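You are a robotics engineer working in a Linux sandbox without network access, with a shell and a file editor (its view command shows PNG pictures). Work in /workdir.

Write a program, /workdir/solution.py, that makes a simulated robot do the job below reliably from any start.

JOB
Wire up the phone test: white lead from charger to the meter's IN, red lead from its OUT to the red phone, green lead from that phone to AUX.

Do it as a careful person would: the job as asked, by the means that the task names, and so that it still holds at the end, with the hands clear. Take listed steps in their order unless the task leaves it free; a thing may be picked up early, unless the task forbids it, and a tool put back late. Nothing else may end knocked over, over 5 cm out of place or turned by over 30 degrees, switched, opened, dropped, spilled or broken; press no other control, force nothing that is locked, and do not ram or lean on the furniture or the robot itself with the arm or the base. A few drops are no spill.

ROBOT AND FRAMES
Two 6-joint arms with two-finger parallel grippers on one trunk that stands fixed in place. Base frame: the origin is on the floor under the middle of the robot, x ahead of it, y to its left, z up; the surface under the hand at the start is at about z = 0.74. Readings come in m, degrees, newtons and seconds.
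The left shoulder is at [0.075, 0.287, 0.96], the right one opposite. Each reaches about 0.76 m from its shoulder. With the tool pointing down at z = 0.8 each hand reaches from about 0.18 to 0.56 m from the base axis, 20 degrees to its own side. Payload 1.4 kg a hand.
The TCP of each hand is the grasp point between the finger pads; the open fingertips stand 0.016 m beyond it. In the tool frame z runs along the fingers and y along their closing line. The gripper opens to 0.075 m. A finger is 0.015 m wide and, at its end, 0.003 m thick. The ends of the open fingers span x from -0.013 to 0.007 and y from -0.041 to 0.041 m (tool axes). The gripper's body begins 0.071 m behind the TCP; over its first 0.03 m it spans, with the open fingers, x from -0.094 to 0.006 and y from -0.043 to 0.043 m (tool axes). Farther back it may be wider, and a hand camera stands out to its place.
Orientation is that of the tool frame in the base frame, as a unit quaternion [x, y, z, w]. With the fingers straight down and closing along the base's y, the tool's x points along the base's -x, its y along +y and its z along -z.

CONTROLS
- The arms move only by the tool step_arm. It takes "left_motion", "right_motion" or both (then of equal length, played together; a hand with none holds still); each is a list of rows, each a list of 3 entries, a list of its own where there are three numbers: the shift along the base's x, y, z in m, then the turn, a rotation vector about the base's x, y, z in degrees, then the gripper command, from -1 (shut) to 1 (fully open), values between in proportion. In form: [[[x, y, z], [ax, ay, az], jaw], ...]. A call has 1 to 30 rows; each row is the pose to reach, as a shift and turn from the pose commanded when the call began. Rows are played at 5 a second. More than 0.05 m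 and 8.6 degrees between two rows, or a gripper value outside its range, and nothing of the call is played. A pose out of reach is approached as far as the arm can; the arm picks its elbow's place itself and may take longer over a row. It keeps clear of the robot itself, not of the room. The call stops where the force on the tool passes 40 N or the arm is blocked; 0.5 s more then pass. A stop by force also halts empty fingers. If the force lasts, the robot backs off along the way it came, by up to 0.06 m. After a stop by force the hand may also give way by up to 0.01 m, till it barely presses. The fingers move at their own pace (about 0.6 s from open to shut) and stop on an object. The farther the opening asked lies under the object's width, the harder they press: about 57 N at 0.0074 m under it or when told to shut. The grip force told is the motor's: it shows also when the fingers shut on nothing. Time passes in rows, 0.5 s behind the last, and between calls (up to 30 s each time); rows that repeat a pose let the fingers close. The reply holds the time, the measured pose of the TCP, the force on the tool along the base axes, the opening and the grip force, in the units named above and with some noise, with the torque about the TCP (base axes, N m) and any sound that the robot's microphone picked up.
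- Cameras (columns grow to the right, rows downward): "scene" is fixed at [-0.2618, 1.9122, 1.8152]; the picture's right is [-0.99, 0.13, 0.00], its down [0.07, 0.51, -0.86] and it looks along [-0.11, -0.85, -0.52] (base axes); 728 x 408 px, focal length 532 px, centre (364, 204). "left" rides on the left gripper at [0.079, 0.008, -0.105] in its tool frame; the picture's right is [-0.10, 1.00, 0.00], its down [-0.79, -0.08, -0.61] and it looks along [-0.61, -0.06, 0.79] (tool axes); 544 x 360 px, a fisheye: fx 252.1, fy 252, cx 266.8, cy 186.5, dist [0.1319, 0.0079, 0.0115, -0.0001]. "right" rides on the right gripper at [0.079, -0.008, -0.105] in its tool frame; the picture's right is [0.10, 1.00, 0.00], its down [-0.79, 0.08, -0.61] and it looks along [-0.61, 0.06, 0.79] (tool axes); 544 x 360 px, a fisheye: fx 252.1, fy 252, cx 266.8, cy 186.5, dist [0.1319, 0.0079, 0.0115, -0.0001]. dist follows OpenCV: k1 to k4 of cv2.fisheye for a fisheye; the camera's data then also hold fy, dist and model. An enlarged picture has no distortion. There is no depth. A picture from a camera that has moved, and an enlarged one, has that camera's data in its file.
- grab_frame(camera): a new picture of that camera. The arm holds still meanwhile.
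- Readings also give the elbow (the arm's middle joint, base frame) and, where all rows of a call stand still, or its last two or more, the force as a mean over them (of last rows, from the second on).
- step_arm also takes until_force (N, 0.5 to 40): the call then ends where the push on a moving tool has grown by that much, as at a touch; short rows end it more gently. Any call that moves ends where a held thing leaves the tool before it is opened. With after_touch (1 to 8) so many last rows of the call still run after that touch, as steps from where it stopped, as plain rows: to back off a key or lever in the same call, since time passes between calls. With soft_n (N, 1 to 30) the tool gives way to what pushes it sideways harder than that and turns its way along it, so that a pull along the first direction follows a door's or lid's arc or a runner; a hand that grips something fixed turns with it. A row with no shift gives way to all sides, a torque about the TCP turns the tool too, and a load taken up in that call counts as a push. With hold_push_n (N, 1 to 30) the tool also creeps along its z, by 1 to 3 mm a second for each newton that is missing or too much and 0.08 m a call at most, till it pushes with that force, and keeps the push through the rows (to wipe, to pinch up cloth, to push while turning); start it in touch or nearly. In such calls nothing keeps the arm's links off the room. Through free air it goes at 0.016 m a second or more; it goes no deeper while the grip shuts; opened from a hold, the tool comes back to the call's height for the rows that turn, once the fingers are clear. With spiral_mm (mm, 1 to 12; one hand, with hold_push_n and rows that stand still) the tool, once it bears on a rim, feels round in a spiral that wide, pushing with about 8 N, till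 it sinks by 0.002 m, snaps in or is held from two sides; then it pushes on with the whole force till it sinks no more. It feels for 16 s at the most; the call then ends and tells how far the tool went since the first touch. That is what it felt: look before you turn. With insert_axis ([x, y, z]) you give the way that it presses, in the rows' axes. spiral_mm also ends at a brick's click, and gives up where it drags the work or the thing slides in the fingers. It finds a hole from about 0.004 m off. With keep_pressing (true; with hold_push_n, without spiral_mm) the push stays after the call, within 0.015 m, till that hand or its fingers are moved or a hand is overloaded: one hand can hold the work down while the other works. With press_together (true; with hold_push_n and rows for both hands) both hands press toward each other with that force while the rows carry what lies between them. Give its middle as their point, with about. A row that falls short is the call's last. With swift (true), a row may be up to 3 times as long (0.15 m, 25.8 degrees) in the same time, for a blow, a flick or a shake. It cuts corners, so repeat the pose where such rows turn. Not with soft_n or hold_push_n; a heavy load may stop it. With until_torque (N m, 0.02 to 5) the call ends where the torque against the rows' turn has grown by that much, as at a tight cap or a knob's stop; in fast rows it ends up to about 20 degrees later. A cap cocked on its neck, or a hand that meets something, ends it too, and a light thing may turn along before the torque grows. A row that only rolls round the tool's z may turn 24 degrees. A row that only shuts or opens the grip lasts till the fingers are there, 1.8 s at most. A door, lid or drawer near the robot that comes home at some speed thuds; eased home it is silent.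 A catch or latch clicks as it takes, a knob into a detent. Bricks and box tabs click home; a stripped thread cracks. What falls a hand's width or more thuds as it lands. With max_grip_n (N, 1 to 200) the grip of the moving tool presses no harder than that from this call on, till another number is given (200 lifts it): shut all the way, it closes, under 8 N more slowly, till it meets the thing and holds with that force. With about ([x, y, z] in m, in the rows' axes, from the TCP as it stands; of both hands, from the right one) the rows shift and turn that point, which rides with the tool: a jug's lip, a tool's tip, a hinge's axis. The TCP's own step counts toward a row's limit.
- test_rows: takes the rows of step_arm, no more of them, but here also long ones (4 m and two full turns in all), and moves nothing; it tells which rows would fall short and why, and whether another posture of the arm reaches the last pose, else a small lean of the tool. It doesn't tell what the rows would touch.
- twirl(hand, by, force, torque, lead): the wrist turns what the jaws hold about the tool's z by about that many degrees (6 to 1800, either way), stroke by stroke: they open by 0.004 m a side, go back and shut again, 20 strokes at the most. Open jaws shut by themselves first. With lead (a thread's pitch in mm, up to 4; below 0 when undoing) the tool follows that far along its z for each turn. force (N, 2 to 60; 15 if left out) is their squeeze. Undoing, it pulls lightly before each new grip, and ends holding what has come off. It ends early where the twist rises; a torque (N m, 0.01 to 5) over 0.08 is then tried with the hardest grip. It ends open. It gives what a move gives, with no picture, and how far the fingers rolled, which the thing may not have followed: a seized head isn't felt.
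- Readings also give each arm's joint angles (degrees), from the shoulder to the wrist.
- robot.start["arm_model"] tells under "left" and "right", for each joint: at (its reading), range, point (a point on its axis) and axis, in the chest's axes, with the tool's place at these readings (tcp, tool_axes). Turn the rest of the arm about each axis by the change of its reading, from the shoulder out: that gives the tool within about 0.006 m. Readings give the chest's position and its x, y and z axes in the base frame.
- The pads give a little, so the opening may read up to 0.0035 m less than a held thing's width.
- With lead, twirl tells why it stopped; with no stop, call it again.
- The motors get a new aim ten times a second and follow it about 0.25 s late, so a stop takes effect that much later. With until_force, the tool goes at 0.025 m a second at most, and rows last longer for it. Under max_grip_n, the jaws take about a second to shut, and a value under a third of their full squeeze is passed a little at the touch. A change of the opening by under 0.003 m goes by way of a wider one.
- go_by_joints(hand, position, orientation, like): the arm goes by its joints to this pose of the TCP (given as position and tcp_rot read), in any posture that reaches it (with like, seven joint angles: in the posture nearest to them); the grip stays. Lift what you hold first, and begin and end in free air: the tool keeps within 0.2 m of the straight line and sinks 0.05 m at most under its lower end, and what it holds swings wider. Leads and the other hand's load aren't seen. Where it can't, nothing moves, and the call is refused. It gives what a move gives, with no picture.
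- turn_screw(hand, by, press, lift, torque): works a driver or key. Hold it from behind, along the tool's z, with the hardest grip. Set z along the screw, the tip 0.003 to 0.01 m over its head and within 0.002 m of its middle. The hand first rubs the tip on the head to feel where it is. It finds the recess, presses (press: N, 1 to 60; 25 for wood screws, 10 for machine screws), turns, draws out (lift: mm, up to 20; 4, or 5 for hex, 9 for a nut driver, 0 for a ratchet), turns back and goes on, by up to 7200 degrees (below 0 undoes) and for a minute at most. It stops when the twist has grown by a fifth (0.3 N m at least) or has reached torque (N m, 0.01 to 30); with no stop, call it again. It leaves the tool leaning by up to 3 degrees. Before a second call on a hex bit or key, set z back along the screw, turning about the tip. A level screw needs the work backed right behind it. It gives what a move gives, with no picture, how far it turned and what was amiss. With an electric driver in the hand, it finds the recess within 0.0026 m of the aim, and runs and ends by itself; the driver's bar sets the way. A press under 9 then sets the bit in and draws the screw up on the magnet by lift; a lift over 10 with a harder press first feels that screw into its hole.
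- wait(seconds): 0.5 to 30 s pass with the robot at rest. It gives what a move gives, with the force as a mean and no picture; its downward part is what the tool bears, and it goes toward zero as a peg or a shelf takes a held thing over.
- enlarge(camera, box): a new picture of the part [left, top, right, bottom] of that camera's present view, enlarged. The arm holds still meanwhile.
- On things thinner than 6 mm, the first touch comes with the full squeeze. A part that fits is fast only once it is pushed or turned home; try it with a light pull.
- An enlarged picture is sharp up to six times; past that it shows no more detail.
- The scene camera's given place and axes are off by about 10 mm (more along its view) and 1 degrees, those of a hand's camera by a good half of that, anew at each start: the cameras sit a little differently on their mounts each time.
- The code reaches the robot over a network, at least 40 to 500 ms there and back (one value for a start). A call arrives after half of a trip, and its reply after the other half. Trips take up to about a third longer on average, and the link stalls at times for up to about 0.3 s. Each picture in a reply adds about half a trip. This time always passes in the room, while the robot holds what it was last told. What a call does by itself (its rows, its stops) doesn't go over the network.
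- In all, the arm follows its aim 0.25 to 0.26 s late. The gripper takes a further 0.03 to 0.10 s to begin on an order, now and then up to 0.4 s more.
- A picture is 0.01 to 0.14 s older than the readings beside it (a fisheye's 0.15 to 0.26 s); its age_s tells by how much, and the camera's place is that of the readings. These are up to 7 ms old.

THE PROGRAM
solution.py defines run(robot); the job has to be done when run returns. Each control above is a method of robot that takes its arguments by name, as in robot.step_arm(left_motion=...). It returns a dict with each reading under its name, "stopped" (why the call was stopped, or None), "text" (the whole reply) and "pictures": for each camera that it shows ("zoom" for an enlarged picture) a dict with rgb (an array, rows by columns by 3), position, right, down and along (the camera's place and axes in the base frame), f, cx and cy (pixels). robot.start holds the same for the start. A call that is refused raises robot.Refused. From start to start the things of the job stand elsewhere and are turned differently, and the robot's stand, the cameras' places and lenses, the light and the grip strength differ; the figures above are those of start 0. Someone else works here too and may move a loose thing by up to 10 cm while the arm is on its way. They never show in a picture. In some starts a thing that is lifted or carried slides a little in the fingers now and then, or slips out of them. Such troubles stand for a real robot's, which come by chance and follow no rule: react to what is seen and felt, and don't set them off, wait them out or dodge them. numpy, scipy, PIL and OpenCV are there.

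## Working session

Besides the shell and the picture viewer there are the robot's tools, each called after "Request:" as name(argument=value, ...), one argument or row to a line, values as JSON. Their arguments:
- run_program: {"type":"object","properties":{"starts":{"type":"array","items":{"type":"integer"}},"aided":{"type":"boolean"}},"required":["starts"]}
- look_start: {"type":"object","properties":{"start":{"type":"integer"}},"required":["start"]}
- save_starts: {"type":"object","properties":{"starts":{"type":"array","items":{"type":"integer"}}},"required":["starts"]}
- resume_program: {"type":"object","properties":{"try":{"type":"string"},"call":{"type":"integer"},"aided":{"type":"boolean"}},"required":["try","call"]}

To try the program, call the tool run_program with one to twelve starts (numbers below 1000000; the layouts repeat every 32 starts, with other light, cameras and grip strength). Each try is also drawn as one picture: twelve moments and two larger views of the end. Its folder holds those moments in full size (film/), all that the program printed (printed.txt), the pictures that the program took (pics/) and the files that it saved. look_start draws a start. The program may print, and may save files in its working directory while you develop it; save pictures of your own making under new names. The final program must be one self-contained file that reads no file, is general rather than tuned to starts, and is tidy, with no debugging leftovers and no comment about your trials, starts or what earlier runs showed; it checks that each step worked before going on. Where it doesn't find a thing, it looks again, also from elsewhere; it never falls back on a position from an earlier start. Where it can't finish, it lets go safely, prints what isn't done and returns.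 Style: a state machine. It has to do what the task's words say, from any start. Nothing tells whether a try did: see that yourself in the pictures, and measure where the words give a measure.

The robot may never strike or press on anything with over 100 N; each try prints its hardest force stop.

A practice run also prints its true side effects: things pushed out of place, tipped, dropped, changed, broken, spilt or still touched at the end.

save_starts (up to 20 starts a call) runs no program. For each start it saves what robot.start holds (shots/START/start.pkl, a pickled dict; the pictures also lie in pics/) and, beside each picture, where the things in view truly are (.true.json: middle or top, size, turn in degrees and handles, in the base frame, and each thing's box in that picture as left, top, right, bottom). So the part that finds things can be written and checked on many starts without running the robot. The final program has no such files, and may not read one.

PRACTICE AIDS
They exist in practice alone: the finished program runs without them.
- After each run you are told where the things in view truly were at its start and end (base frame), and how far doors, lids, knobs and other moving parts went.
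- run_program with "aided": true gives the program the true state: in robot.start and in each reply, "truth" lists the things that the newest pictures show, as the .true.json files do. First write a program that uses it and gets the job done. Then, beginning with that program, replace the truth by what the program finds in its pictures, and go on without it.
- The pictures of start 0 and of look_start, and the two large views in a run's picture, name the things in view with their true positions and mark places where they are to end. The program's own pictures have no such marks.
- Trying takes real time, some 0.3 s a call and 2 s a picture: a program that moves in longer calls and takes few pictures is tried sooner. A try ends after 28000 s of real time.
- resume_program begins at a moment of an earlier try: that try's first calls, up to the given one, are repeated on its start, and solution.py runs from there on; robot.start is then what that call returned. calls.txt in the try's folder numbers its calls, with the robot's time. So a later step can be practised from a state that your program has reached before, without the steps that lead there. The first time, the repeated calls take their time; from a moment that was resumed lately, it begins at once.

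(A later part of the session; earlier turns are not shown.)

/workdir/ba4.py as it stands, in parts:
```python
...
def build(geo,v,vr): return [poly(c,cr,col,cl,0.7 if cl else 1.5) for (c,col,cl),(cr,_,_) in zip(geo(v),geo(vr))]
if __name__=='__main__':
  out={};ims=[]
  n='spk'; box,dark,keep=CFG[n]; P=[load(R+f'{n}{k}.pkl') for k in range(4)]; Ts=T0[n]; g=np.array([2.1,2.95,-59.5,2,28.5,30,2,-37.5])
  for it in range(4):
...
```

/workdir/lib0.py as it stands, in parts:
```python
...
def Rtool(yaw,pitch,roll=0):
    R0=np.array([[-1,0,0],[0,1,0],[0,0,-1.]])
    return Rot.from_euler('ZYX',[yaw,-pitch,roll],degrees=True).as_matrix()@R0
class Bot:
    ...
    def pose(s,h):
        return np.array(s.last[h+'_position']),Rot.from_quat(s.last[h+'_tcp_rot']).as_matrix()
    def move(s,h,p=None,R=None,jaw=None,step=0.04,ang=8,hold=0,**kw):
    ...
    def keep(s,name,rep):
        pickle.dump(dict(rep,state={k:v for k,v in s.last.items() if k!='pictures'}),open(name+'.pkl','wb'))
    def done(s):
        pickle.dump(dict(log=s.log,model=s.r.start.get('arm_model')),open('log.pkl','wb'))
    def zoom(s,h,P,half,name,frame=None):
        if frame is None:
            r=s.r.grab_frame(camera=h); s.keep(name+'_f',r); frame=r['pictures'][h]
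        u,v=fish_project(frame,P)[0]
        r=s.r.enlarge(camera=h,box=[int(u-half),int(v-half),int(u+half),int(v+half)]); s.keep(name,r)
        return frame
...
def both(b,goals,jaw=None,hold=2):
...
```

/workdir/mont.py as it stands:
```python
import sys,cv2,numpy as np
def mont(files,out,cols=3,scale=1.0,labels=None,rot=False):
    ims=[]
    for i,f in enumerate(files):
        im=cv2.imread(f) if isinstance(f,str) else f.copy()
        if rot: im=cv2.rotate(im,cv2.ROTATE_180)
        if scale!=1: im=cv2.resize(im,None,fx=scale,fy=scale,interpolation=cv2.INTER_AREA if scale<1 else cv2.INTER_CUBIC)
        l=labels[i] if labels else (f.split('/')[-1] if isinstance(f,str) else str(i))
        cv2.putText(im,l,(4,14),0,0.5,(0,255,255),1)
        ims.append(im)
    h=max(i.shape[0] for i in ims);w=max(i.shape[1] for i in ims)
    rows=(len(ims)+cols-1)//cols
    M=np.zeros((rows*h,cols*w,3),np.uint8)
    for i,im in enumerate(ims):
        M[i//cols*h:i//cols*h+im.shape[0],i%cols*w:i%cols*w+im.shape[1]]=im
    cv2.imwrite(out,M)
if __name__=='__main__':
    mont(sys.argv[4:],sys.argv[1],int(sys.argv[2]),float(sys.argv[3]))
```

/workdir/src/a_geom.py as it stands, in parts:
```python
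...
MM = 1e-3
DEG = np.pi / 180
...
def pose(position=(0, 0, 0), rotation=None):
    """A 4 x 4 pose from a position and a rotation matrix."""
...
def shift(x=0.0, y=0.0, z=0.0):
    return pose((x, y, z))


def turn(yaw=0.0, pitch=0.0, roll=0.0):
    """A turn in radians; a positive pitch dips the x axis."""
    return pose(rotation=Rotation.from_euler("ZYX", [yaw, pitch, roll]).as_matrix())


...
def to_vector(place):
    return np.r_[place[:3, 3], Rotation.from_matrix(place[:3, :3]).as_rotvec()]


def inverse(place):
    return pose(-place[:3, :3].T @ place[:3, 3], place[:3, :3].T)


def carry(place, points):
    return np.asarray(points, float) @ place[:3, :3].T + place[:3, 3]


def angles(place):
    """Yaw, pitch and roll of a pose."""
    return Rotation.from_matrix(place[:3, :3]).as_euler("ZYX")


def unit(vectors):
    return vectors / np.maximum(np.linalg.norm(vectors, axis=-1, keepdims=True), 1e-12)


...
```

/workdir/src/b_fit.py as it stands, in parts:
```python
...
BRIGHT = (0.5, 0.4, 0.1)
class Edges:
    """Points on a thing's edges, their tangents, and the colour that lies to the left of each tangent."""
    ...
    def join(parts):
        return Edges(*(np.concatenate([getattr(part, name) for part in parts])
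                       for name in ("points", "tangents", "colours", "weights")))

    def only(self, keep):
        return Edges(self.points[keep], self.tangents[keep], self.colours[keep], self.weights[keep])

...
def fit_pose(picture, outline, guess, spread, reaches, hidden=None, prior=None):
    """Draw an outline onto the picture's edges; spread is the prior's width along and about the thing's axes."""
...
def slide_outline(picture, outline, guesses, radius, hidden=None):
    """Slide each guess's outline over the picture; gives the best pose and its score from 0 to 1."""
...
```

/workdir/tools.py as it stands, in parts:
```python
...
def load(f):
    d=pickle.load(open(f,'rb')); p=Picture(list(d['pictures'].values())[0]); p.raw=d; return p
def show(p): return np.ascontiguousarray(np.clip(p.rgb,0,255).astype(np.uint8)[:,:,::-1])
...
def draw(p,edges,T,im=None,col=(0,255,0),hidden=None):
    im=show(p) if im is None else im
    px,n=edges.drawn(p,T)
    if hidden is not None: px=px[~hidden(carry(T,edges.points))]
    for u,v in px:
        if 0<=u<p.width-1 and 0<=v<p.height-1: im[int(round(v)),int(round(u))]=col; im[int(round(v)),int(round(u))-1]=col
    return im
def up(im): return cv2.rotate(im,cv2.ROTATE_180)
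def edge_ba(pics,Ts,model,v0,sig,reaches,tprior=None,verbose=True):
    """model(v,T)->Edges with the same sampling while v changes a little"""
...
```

```bash
cd /workdir; cat lib0.py > solution.py; cat >> solution.py <<'E'
Bot.rep=lambda s,h:None
def run(robot):
    b=Bot(robot)
    both(b,{'left':([0.30,0.30,0.95],Rtool(0,0)),'right':([0.34,-0.16,0.93],Rtool(0,0))},jaw=0.1,hold=3)
    def hz(h,name,half=45,du=0,dv=0):
        b.keep(name,robot.enlarge(camera=h,box=[270+du-half,170+dv-half,270+du+half,170+dv+half]))
    hz('right','fing_r',62,0,20); hz('left','fing_l',62,0,20)
    for n,P,yaw in (('wide',(0.36,0.076,0.744),17),('small',(0.382,-0.042,0.744),16),('jack',(0.362,-0.211,0.744),-15)):
        P=np.array(P); fr=None
        for k,(dy,tilt,z) in enumerate([(-70,0,0.05),(55,10,0.05),(0,30,0.05)]):
            if n=='wide' and k==0: dy=-50
            a=np.radians(yaw+dy); d=np.array([np.cos(a),np.sin(a),0])
            b.move('right',P+0.01*d+[0,0,z],Rtool(yaw+dy,tilt),jaw=0.1,hold=3); b.zoom('right',P,45,f'{n}{k}')
        Q=P-0.008*d+0.005*np.array([-d[1],d[0],0])
        b.move('right',Q+[0,0,0.03]); b.move('right',Q+[0,0,0.007],hold=2); hz('right',n+'_down')
        b.move('right',jaw=-1,hold=4); b.move('right',Q+[0,0,0.05],hold=3); hz('right',n+'_up')
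        if n!='jack':
            b.move('left',P+[0.01,0.13,0.06],Rtool(-90,35),hold=3); b.zoom('left',P+[0,0,0.035],45,n+'_side'); b.move('left',[0.30,0.30,0.95],Rtool(0,0))
        else:
            b.move('right',[0.36,-0.13,0.80],Rtool(0,30),hold=3)
            b.move('left',[0.37,0.0,0.82],Rtool(-80,35),hold=3); b.zoom('left',np.array([0.37,-0.13,0.785]),45,n+'_side'); b.move('left',[0.30,0.30,0.95],Rtool(0,0))
        b.move('right',Q+[0,0,0.012],Rtool(yaw,30),hold=2); b.move('right',jaw=0.1,hold=2); b.move('right',Q+[0,0,0.06])
    b.done()
E
```

```text
(no output)
```

Request:
run_program(
  starts=[0],
  aided=true,
)

```text
start 0: the program ran to its end; ended at 84 s after 70 calls; force stops 1, the hardest at 40 N; side effects: none; picture: runs/008_start0/film.png
truly, at the start (base frame, m): white lead middle [0.38, 0.304, 0.742]; white wide plug middle [0.497, 0.314, 0.744], turned -113.0 degrees; white small plug middle [0.441, 0.213, 0.744], turned -113.0 degrees; red lead middle [0.276, -0.009, 0.742]; red wide plug middle [0.36, 0.076, 0.744], turned -73.0 degrees; red small plug middle [0.382, -0.042, 0.744], turned -74.0 degrees; green lead middle [0.287, -0.127, 0.742]; green jack plug middle [0.406, -0.099, 0.744], turned -105.0 degrees; green jack plug middle [0.362, -0.211, 0.744], turned -105.0 degrees; burnt charging board middle [0.3, 0.44, 0.743], turned -90.0 degrees
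truly, at the end (base frame, m): white lead middle [0.38, 0.304, 0.742]; white wide plug middle [0.497, 0.314, 0.744], turned -113.0 degrees; red lead middle [0.275, -0.005, 0.742]; red wide plug middle [0.355, 0.084, 0.744], turned -70.0 degrees; red small plug middle [0.381, -0.032, 0.744], turned -70.0 degrees; green lead middle [0.287, -0.125, 0.742]; green jack plug middle [0.406, -0.099, 0.745], turned -105.0 degrees; green jack plug middle [0.363, -0.207, 0.744], turned -103.0 degrees; burnt charging board middle [0.3, 0.44, 0.743], turned -90.0 degrees; board rest middle [0.35, 0.55, 0.744], turned -90.0 degrees; new charging board middle [0.35, 0.55, 0.751], turned -90.0 degrees
```

```bash
cd /workdir; python3 -c "
from tools import *
R='runs/008_start0/'
n=[a+b for a in ('wide','small','jack') for b in ('0','1','_up','_side')]
mont([up(show(load(R+x+'.pkl'))) for x in n],'view/a.png',4,0.75,n)
"
```

```text
(no output)
```

View /workdir/view/a.png

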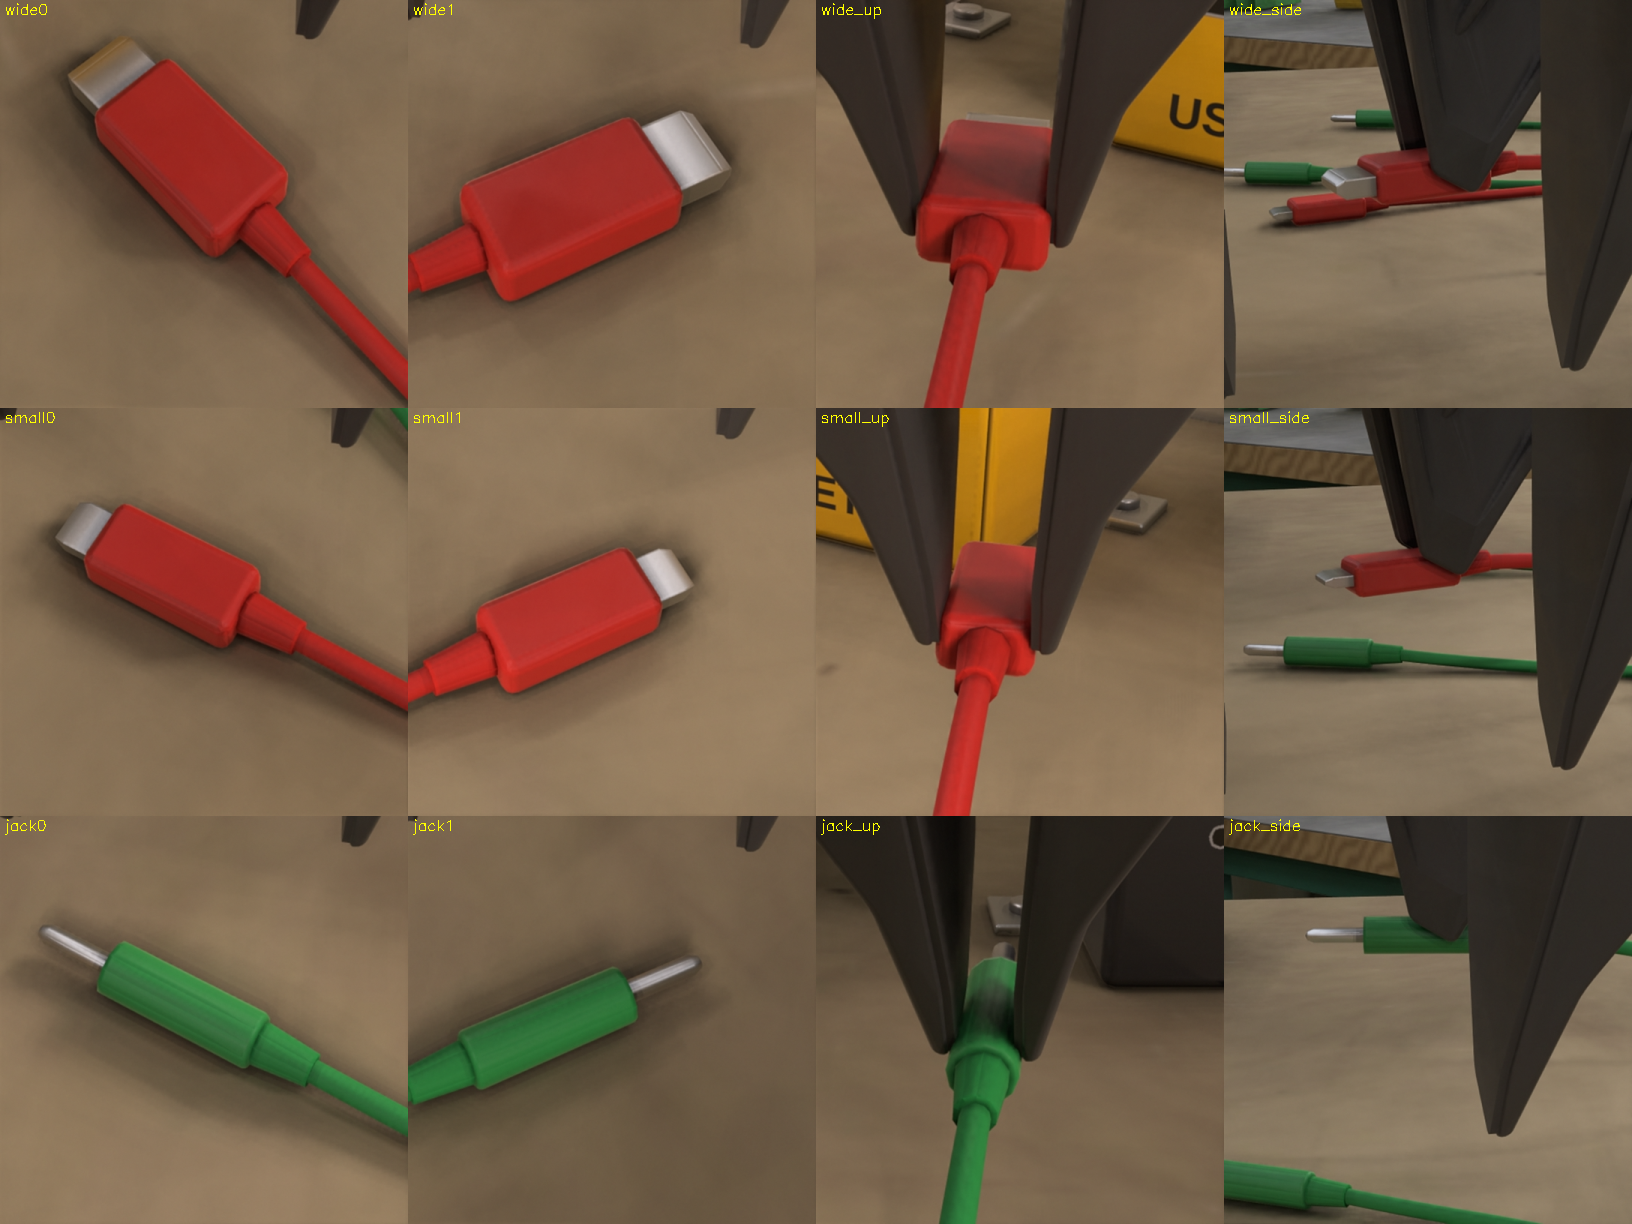

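```bash
cd /workdir; python3 - <<'E'
from tools import *
L=pickle.load(open('runs/008_start0/log.pkl','rb'))
for i,e in enumerate(L['log']):
    h=e['h'];r=e['rep']
    if h=='right' and (e['p'][2]<0.76 or r['stopped'] or abs(r[h+'_position'][2]-e['p'][2])>0.004) or r['stopped']: print(i,h,e['p']*1e3,np.array(r[h+'_position'])*1e3,r[h+'_ft_force'],r[h+'_width'],r['stopped'])
E
```

```text
4 right [350.89  78.44 751.  ] [348.7  76.8 757.2] [-1.0, -0.8, 3.6] 0.0407 stopped in row 3 (right hand): the force on the tool passed its limit at 40 N (the readings are from after the stop); the commanded pose is now the measured one
5 right [350.89  78.44 751.  ] [348.   77.6 757.2] [-0.1, 0.8, 1.2] 0.0146 None
9 right [350.89  78.44 756.  ] [346.4  76.9 762.7] [-0.6, -1.4, 2.2] 0.0146 None
10 right [350.89  78.44 756.  ] [347.   76.8 762.9] [-1.1, -2.6, 1.8] 0.0408 None
12 right [387.88 -50.09 794.  ] [386.8 -51.7 799. ] [0.7, 0.7, -0.1] 0.0408 None
13 right [385.26 -32.54 794.  ] [381.1 -35.9 798.1] [0.3, -0.9, -1.2] 0.0408 None
15 right [372.93 -39.4  774.  ] [365.6 -43.8 779.8] [0.0, -0.7, 1.7] 0.0408 None
16 right [372.93 -39.4  751.  ] [368.5 -42.2 758. ] [0.0, 0.6, 2.1] 0.0408 None
17 right [372.93 -39.4  751.  ] [368.5 -41.9 757.5] [-3.0, -2.7, 2.3] 0.0115 None
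21 right [372.93 -39.4  756.  ] [368.7 -40.2 763.1] [-0.2, 0.0, 1.6] 0.0115 None
22 right [372.93 -39.4  756.  ] [371.1 -38.3 763.8] [0.7, -0.3, 1.3] 0.0415 None
23 right [372.93 -39.4  804.  ] [372.  -35.9 808.1] [0.4, -0.9, -0.9] 0.0415 None
24 right [ 362.87 -220.96  794.  ] [ 360.4 -223.4  798.8] [0.2, -0.2, -0.5] 0.0415 None
25 right [ 369.66 -204.57  794.  ] [ 364.9 -208.   798.6] [3.0, 0.7, -1.6] 0.0415 None
26 right [ 371.66 -213.59  794.  ] [ 365.9 -215.4  798.6] [2.6, 0.7, -1.2] 0.0415 None
27 right [ 355.57 -204.1   774.  ] [ 347.5 -206.1  780.6] [-0.2, -0.4, 1.5] 0.0415 None
28 right [ 355.57 -204.1   751.  ] [ 350.7 -205.5  757.4] [-0.5, -0.5, 2.2] 0.0415 None
29 right [ 355.57 -204.1   751.  ] [ 350.9 -205.5  757.4] [-0.3, -0.6, 1.3] 0.0072 None
30 right [ 355.57 -204.1   794.  ] [ 352.7 -204.8  799.5] [0.5, 0.1, -2.9] 0.0072 None
31 right [ 360. -130.  800.] [ 357.4 -131.6  807.5] [-2.0, -1.7, -0.2] 0.0072 None
34 right [ 355.57 -204.1   756.  ] [ 350.1 -206.   761.7] [-0.9, -0.4, 1.9] 0.0072 None
35 right [ 355.57 -204.1   756.  ] [ 350.6 -206.1  761.4] [-2.6, -1.2, 1.5] 0.0415 None
36 right [ 355.57 -204.1   804.  ] [ 357.7 -203.   810.2] [0.0, -0.9, -3.4] 0.0415 None
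```

```bash
cd /workdir; cat >> src/b_fit.py <<'E'


def hull_order(corners, place):
    """The corners of a convex body that make its outline, in order, and their places in a unit picture."""
    seen = carry(place, corners)
    flat = seen[:, :2] / np.maximum(seen[:, 2:], 1e-3)
    order = cv2.convexHull((flat * 1000).astype(np.float32), clockwise=True, returnPoints=False)[:, 0]
    return order, flat[order]


def silhouette(corners, place, step, colour, weight=1.0):
    """Evenly spaced edge points on the outline of a convex body; step is an angle as seen by the camera."""
    order, flat = hull_order(corners, place)
    lengths = np.linalg.norm(np.roll(flat, -1, axis=0) - flat, axis=1)
    ends = np.cumsum(lengths)
    at = np.arange(step / 2, ends[-1], step)
    side = np.searchsorted(ends, at)
    start, run = corners[order][side], (np.roll(corners[order], -1, axis=0) - corners[order])[side]
    return Edges(start + run * (1 - (ends[side] - at) / lengths[side])[:, None], unit(run), colour, weight)


def covers(corners, place, points, margin=0.0):
    """Which points of the camera's frame lie on the picture of a convex body, widened by an angle."""
    _, flat = hull_order(corners, place)
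    run = unit(np.roll(flat, -1, axis=0) - flat)
    offsets = (points[:, :2] / np.maximum(points[:, 2:], 1e-3))[:, None] - flat
    return np.all(offsets[..., 0] * run[:, 1] - offsets[..., 1] * run[:, 0] > -margin, axis=1)


def block(low, high, radius=0.0):
    """Corners of a box with rounded edges, from measures in millimetres."""
    low, high = np.asarray(low, float), np.asarray(high, float)
    if radius:
        ball = unit(np.array([(a, b, c) for a in (0, 1, 2) for b in (0, 1, 2) for c in (0, 1, 2) if max(a, b, c) == 2], float))
    else:
        ball = np.zeros((1, 3))
    signs = [np.array((a, b, c)) for a in (-1, 1) for b in (-1, 1) for c in (-1, 1)]
    return np.concatenate([np.where(sign > 0, high, low) + sign * radius * (ball - 1) for sign in signs]) * MM


def lathe(*rings):
    """Corners of a round body along x, from (x, radius) pairs in millimetres."""
    around = np.arange(24) * np.pi / 12
    return np.array([(x, r * np.cos(a), r * np.sin(a)) for x, r in rings for a in around]) * MM


def wedge(*sections):
    """Corners of a flat body along x, from (x, width, height) triples in millimetres."""
    return np.array([(x, a * w, b * h) for x, w, h in sections for a in (-0.5, 0.5) for b in (-0.5, 0.5)]) * MM
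E
cat >> tools.py <<'E'
def sil_var(c,cr,T,step,colour):
    order,flat=hull_order(cr,T); L=np.linalg.norm(np.roll(flat,-1,0)-flat,axis=1); ends=np.cumsum(L); at=np.arange(step/2,ends[-1],step); side=np.searchsorted(ends,at); fr=(1-(ends[side]-at)/L[side])[:,None]
    def P(c): return c[order][side]+(np.roll(c[order],-1,0)-c[order])[side]*fr
    return Edges(P(c),unit((np.roll(cr[order],-1,0)-cr[order])[side]),colour),carry(T,P(cr))
E
cat > ba5.py <<'E'
from tools import *
R='runs/008_start0/'
COL=dict(wide=(1,-.5,-.5),small=(1,-.5,-.5),jack=(-.5,1,-.5))
def parts(n,v):
    if n=='jack':
        L,w,r,ml,mr,tl,tr,rl,r0,r1=v
        return lathe((0,w/2-r),(-r,w/2),(-L+r,w/2),(-L,w/2-r)),lathe((0,mr),(ml-tl,mr),(ml-tl*0.3,(mr+tr)/2+0.1),(ml,tr)),lathe((-L,r0),(-L-rl,r1))
    L,w,h,r,ml,mw,mh,cl,tw,th,rl,r0,r1=v
    return block((-L,-w/2,-h/2),(0,w/2,h/2),r),wedge((0,mw,mh),(ml-cl,mw,mh),(ml,tw,th)),lathe((-L,r0),(-L-rl,r1))
V0=dict(wide=[24,16,9,1.3,12,12,4.5,3,10,1.5,10,3.2,2.4],small=[24,12,8,1.3,8,8.3,2.6,2.5,6.5,1,10,3.2,2.4],jack=[25,9,0.6,14,1.75,2.5,0.6,10,3.6,2.4])
SIG=dict(wide=[2,.01,.5,1,2,1,1,1,1,1,2,1,1],small=[2,.01,.5,1,2,1,1,1,1,1,2,1,1],jack=[2,.01,1,2,1,1,1,2,1,1])
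def model(n):
    def f(v,T,vr):
        a,ar=parts(n,v),parts(n,vr); x=ar[2][:,0].min()/MM; cable=lathe((x+.1,2),(x-30,2)); out=[]
        for i,(col,others) in enumerate([(COL[n],[ar[2],cable]),((0,0,0),[ar[0]]),(COL[n],[ar[0],cable])]):
            e,pc=sil_var(a[i],ar[i],T,0.003,col); keep=np.ones(len(pc),bool)
            for o in others: keep&=~covers(o,T,pc,0.003)
            out.append(e.only(keep))
        return Edges.join(out)
    return f
if __name__=='__main__':
  ims=[];out={}
  for n,P0,yaw,k4 in (('wide',(0.36,0.076,0.7445),17,0),('small',(0.382,-0.042,0.744),16,1),('jack',(0.362,-0.211,0.7445),-15,2)):
    P=[load(R+f'{n}{k}.pkl') for k in range(3)]+[load(f'runs/004_start0/p{k4}.pkl')]; v=np.array(V0[n],float); f=model(n); Ts=[]
    for p in P:
        G=[inverse(p.place)@pose(P0)@turn((yaw+a)*DEG)@shift(0.011,0,z) for a in (-3,0,3) for z in (-.008,-.004,0,.004,.008)]
        T,sc=slide_outline(p,lambda T:f(v,T,v),G,110); T=fit_pose(p,lambda T:f(v,T,v),T,[.005]*3+[.05]*3,[10,8,6,4]).place; Ts.append(T)
    def tp(T2,v): return np.concatenate([angles(p.place@T)[1:]/DEG-0 for p,T in zip(P,T2)])/3
    v,Ts=edge_ba(P,Ts,f,v,np.array(SIG[n]),[8,6,4,3,2,2],tp,False); print(n,v); out[n]=v
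    for p,T in zip(P,Ts): print('   ',to_vector(p.place@T)*[1e3,1e3,1e3,57.3,57.3,57.3],fit_pose(p,lambda T:f(v,T,v),T,[.005]*3+[.05]*3,[2]).share)
    ims+=[up(draw(p,f(v,T,v),T,col=(255,255,0))) for p,T in list(zip(P,Ts))[1:2]]
  mont(ims,'view/a.png',3,1); pickle.dump(out,open('ba5.pkl','wb'))
E
python3 ba5.py
```

```text
wide [26.31 16.    9.65  1.93 10.27 11.88  5.36  2.68 10.09  1.81  8.97  3.43  2.62]
    [377.11  78.12 746.65  -0.81   2.22  14.81] 0.7215189873417721
    [365.21  77.67 745.83   1.16   2.99  15.85] 0.7566539923954373
    [371.43  81.15 746.27   0.71  -0.88  15.42] 0.7835497835497836
    [371.53  79.07 749.67   0.75  -0.26  14.97] 0.8268398268398268
small [24.37 12.    8.05  1.89  7.3   8.02  2.37  1.92  6.85  1.07 10.    3.28  2.38]
    [397.32 -37.33 751.08  -1.36   1.89  13.97] 0.8333333333333334
    [386.33 -43.9  749.54  -0.52   1.89  14.34] 0.8930232558139535
    [388.5  -38.5  747.8    0.74   1.28  14.67] 0.8663101604278075
    [390.37 -38.05 753.97   0.87  -1.1   13.94] 0.805
jack [25.59  9.    0.25 14.11  0.94  2.18  0.42  9.35  3.44  2.62]
    [ 377.99 -214.71  744.35    1.63    0.84  -16.48] 0.8009950248756219
    [ 365.49 -210.46  744.42   -0.08    0.99  -17.04] 0.8038277511961722
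    [ 373.41 -210.02  741.78    1.75    0.09  -16.42] 0.8944444444444445
    [ 372.98 -209.02  746.22    0.38    0.28  -16.88] 0.9052631578947369
```

View /workdir/view/a.png

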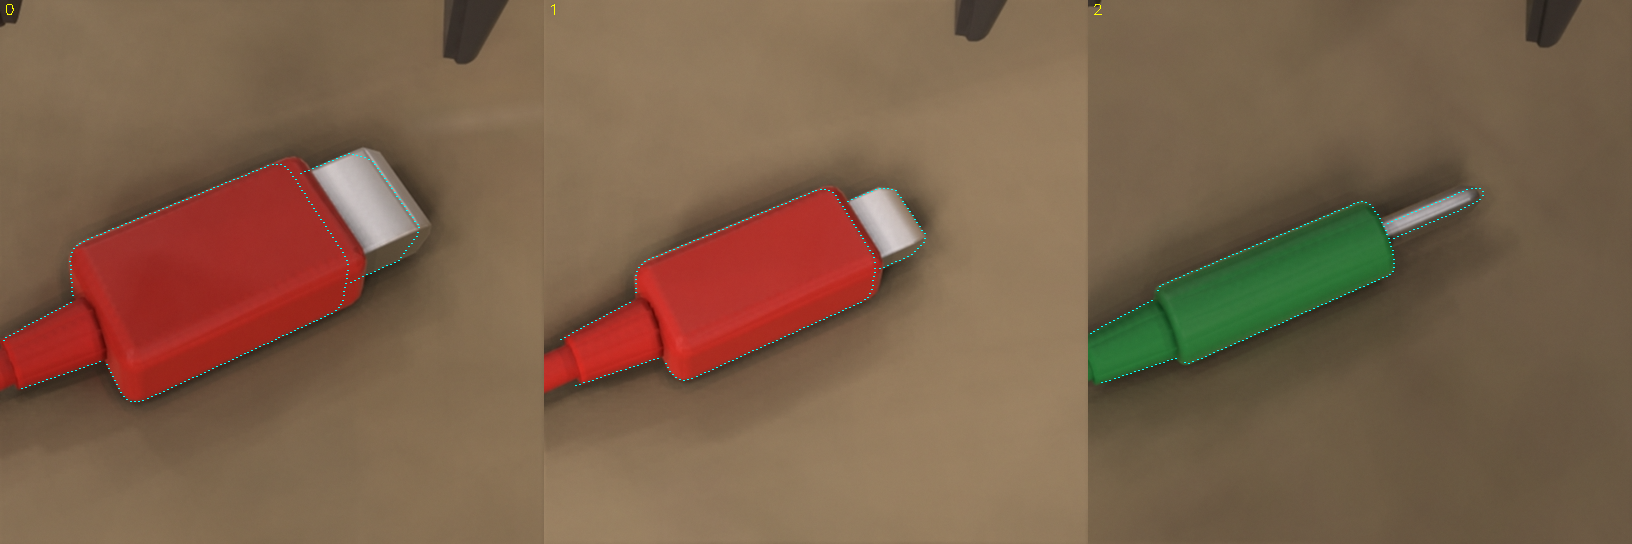

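```bash
cd /workdir; python3 - <<'E'
s=open('ba5.py').read()
s=s.replace("wide=[24,16,9,1.3,12,12,4.5,3,10,1.5,10,3.2,2.4],small=[24,12,8,1.3,8,8.3,2.6,2.5,6.5,1,10,3.2,2.4],jack=[25,9,0.6,14,1.75,2.5,0.6,10,3.6,2.4]","wide=[28.5,16,9,1.5,11,12,4.5,3,10,1.5,10,3.3,2.5],small=[26,12,8,1.5,7.3,8.3,2.6,2.0,6.5,1,10,3.3,2.5],jack=[26,9,0.6,14,1.75,2.5,0.6,10,3.5,2.5]")
s=s.replace("jack=[2,.01,1,2,1,1,1,2,1,1])","jack=[2,.01,1,2,.01,1,1,2,1,1])").replace("[8,6,4,3,2,2]","[12,10,8,6,4,4,3,3,2,2]").replace("shift(0.011,0,z)","shift(0.013,0,z)")
s=s.replace("list(zip(P,Ts))[1:2]]","list(zip(P,Ts))[1:3]]").replace("'view/a.png',3,1)","'view/a.png',3,0.9)")
open('ba5.py','w').write(s)
E
python3 ba5.py
```

```text
wide [27.94 16.    8.94  2.04  9.15 11.94  4.62  2.04 10.69  1.49  8.92  3.35  2.56]
    [377.85  79.05 748.99  -0.2    1.66  14.94] 0.9628099173553719
    [366.78  76.09 749.21   0.99   2.22  15.47] 0.9925373134328358
    [371.46  81.17 746.5    0.75   1.69  15.86] 0.9519650655021834
    [371.76  79.16 749.51   0.49   2.05  15.09] 0.9956896551724138
small [24.89 12.    7.64  1.94  6.27  8.    2.06  1.82  6.77  1.02  9.94  3.24  2.34]
    [397.37 -36.58 753.02  -0.54   1.43  14.13] 0.9313725490196079
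    [386.76 -45.05 751.85   0.59   1.99  14.3 ] 0.967741935483871
    [388.21 -38.62 748.27   0.75   1.73  14.78] 0.9891304347826086
    [390.47 -37.99 753.83   0.6    1.39  14.25] 0.9278350515463918
jack [25.92  9.    0.33 13.98  1.75  2.26  0.17  9.29  3.42  2.61]
    [ 377.97 -214.52  744.91   -0.26   -0.19  -16.05] 0.8883495145631068
    [ 365.5  -210.52  744.51    0.03    0.57  -17.28] 0.943127962085308
    [ 373.52 -210.03  741.7     1.81    0.71  -16.3 ] 0.945054945054945
    [ 373.11 -209.03  746.06    0.7     0.9   -16.78] 0.9312169312169312
```

View /workdir/view/a.png

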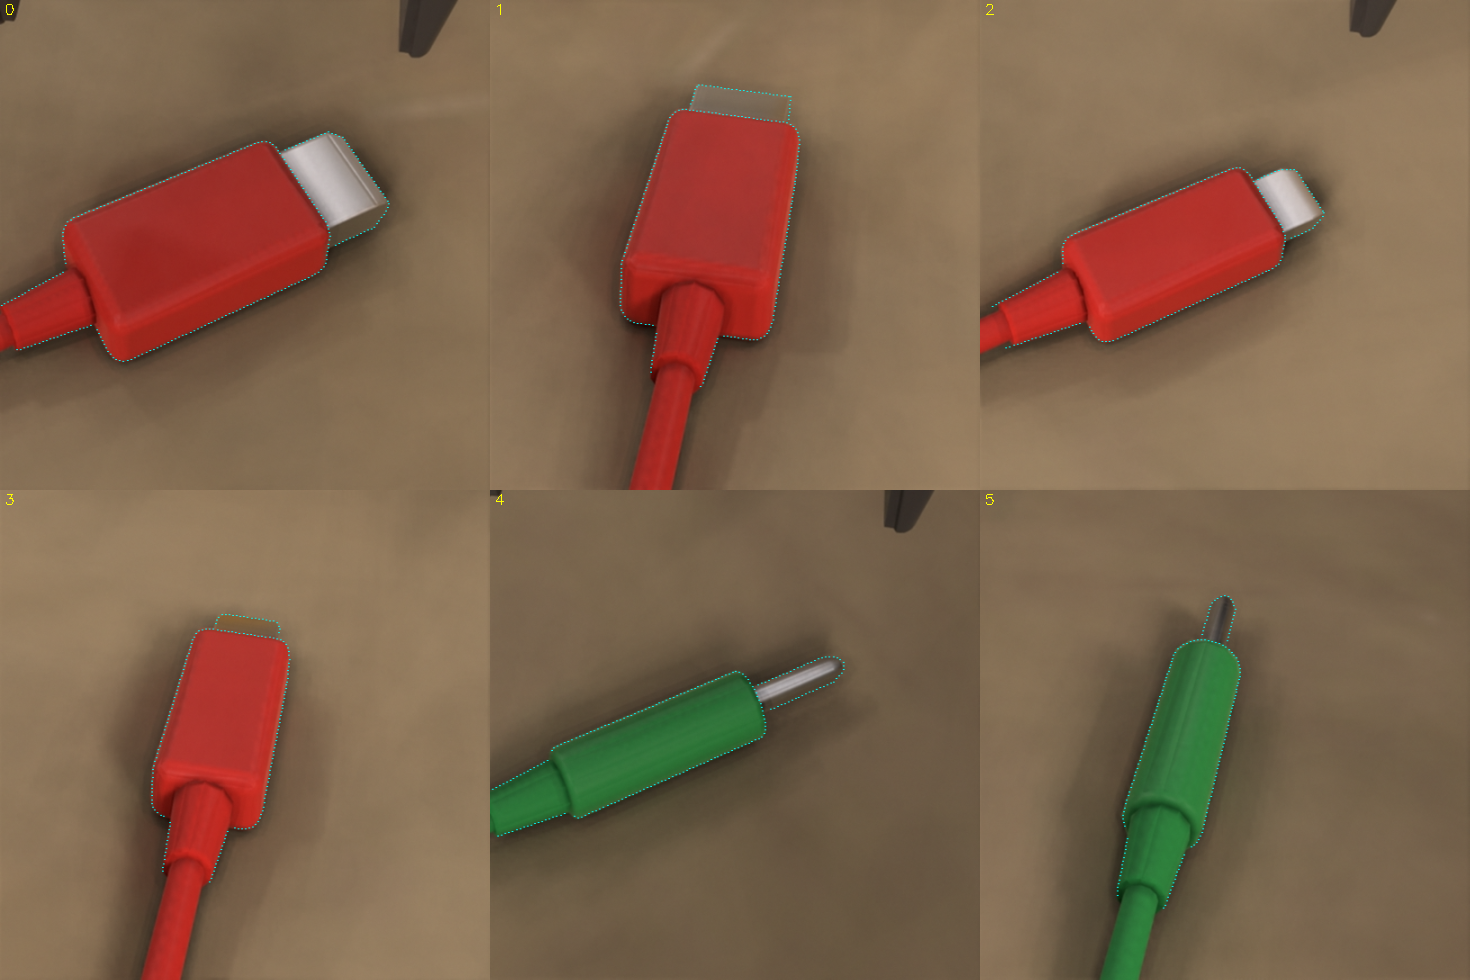

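```bash
cd /workdir; cat > ba6.py <<'E'
from tools import *
def toolpose(st,h): return pose(st[h+'_position'],Rotation.from_quat(st[h+'_tcp_rot']).as_matrix())
def finger(v,w,s):
    xa,za,xb,xc,xd,ye,ze,yf,zf,yg,xg,ye0=v; zc=-12
    c=np.array([(xa,0,za),(xb,0,za),(xc,0,zc),(xd,0,zc),(xa,ye0,ze),(xa,ye,ze),(xa,yf,zf),(xg,yg,zc),(xb,yf,zf)])
    c[:,1]=s*(c[:,1]+w/2/MM); return c*MM
def mk(w):
    def f(v,T,vr):
        out=[]
        for s in (-1,1):
            e,pc=sil_var(finger(v,w,s),finger(vr,w,s),T,0.003,(-.4,-.4,-.2)); er,_=sil_var(finger(vr,w,s),finger(vr,w,s),T,0.003,BRIGHT)
            out.append(e.only(er.points[:,2]>-0.0115))
        return Edges.join(out)
    return f
if __name__=='__main__':
  files=[(f'runs/007_start{s}/tips_{h}.pkl',h) for s in range(12) for h in ('left','right')]+[('runs/008_start0/fing_r.pkl','right'),('runs/008_start0/fing_l.pkl','left'),('runs/006_start0/open.pkl','right')]
  v=np.array([7,15.7,-6,-28,7,2.5,16,3.6,15,13,7,1.2]); P=[];Ts=[];W=[];T0=[]
  for fn,h in files:
    p=load(fn); st=p.raw['state']; w=st[h+'_width']; G=inverse(p.place)@toolpose(st,h); f=mk(w)
    T,sc=slide_outline(p,lambda T:f(v,T,v),[shift(0,0,z)@G for z in np.arange(-.012,.0121,.003)],130)
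    T=G@shift(*(inverse(G)@T)[:3,3]); ft=fit_pose(p,lambda T:f(v,T,v),T,[.005]*3+[.003]*3,[12,8,6,4]); P.append(p);Ts.append(ft.place);W.append(w);T0.append(G)
  def model(v,T,vr):
    k=int(np.argmin([np.abs(T-t).max() for t in Ts])); return mk(W[k])(v,T,vr)
  def tp(T2,v): 
    d=np.array([to_vector(inverse(G)@T) for G,T in zip(T0,T2)]); return np.r_[(d/([.005]*3+[.003]*3)).ravel()*2]
  v,Ts=edge_ba(P,Ts,model,v,np.array([.05,1,3,5,2,1,.05,1,1,3,2,1]),[8,5,3,2],tp); print(v)
  D=np.array([to_vector(inverse(G)@T)*[1e3,1e3,1e3,57.3,57.3,57.3] for G,T in zip(T0,Ts)]); print(D[[0,1,24,25,26]]); print(D[:24].mean(0),D[:24].std(0))
  print([round(fit_pose(p,lambda T:mk(w)(v,T,v),T,[.005]*3+[.003]*3,[2]).share,2) for p,T,w in zip(P,Ts,W)])
  mont([up(draw(P[k],mk(W[k])(v,Ts[k],v),Ts[k])) for k in (22,7,24)],'view/a.png',3,1); pickle.dump(v,open('ba6.pkl','wb'))
E
time python3 ba6.py
```

```text
8 rms 0.585
5 rms 0.414
3 rms 0.31
2 rms 0.243
[  6.98  16.34  -4.32 -29.45   6.02   2.5   16.     3.6   15.    13.84   5.91   3.09]
[[-5.62  4.02  0.16 -0.03 -0.    0.03]
 [-0.64  5.21 -3.61 -0.02 -0.   -0.03]
 [-0.76  5.5  -2.96  0.02 -0.   -0.04]
 [-2.    4.08  1.86 -0.02  0.    0.02]
 [-1.08  5.89 -1.12 -0.    0.   -0.  ]]
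[-1.68 -1.04  0.38  0.01 -0.   -0.  ] [3.68 3.78 5.19 0.04 0.   0.05]
[0.48, 0.41, 0.43, 0.51, 0.17, 0.39, 0.38, 0.47, 0.35, 0.43, 0.51, 0.21, 0.57, 0.44, 0.4, 0.33, 0.49, 0.46, 0.5, 0.54, 0.45, 0.55, 0.54, 0.47, 0.4, 0.39, 0.3]
real	2m18.023s
user	2m29.617s
sys	0m1.152s
```

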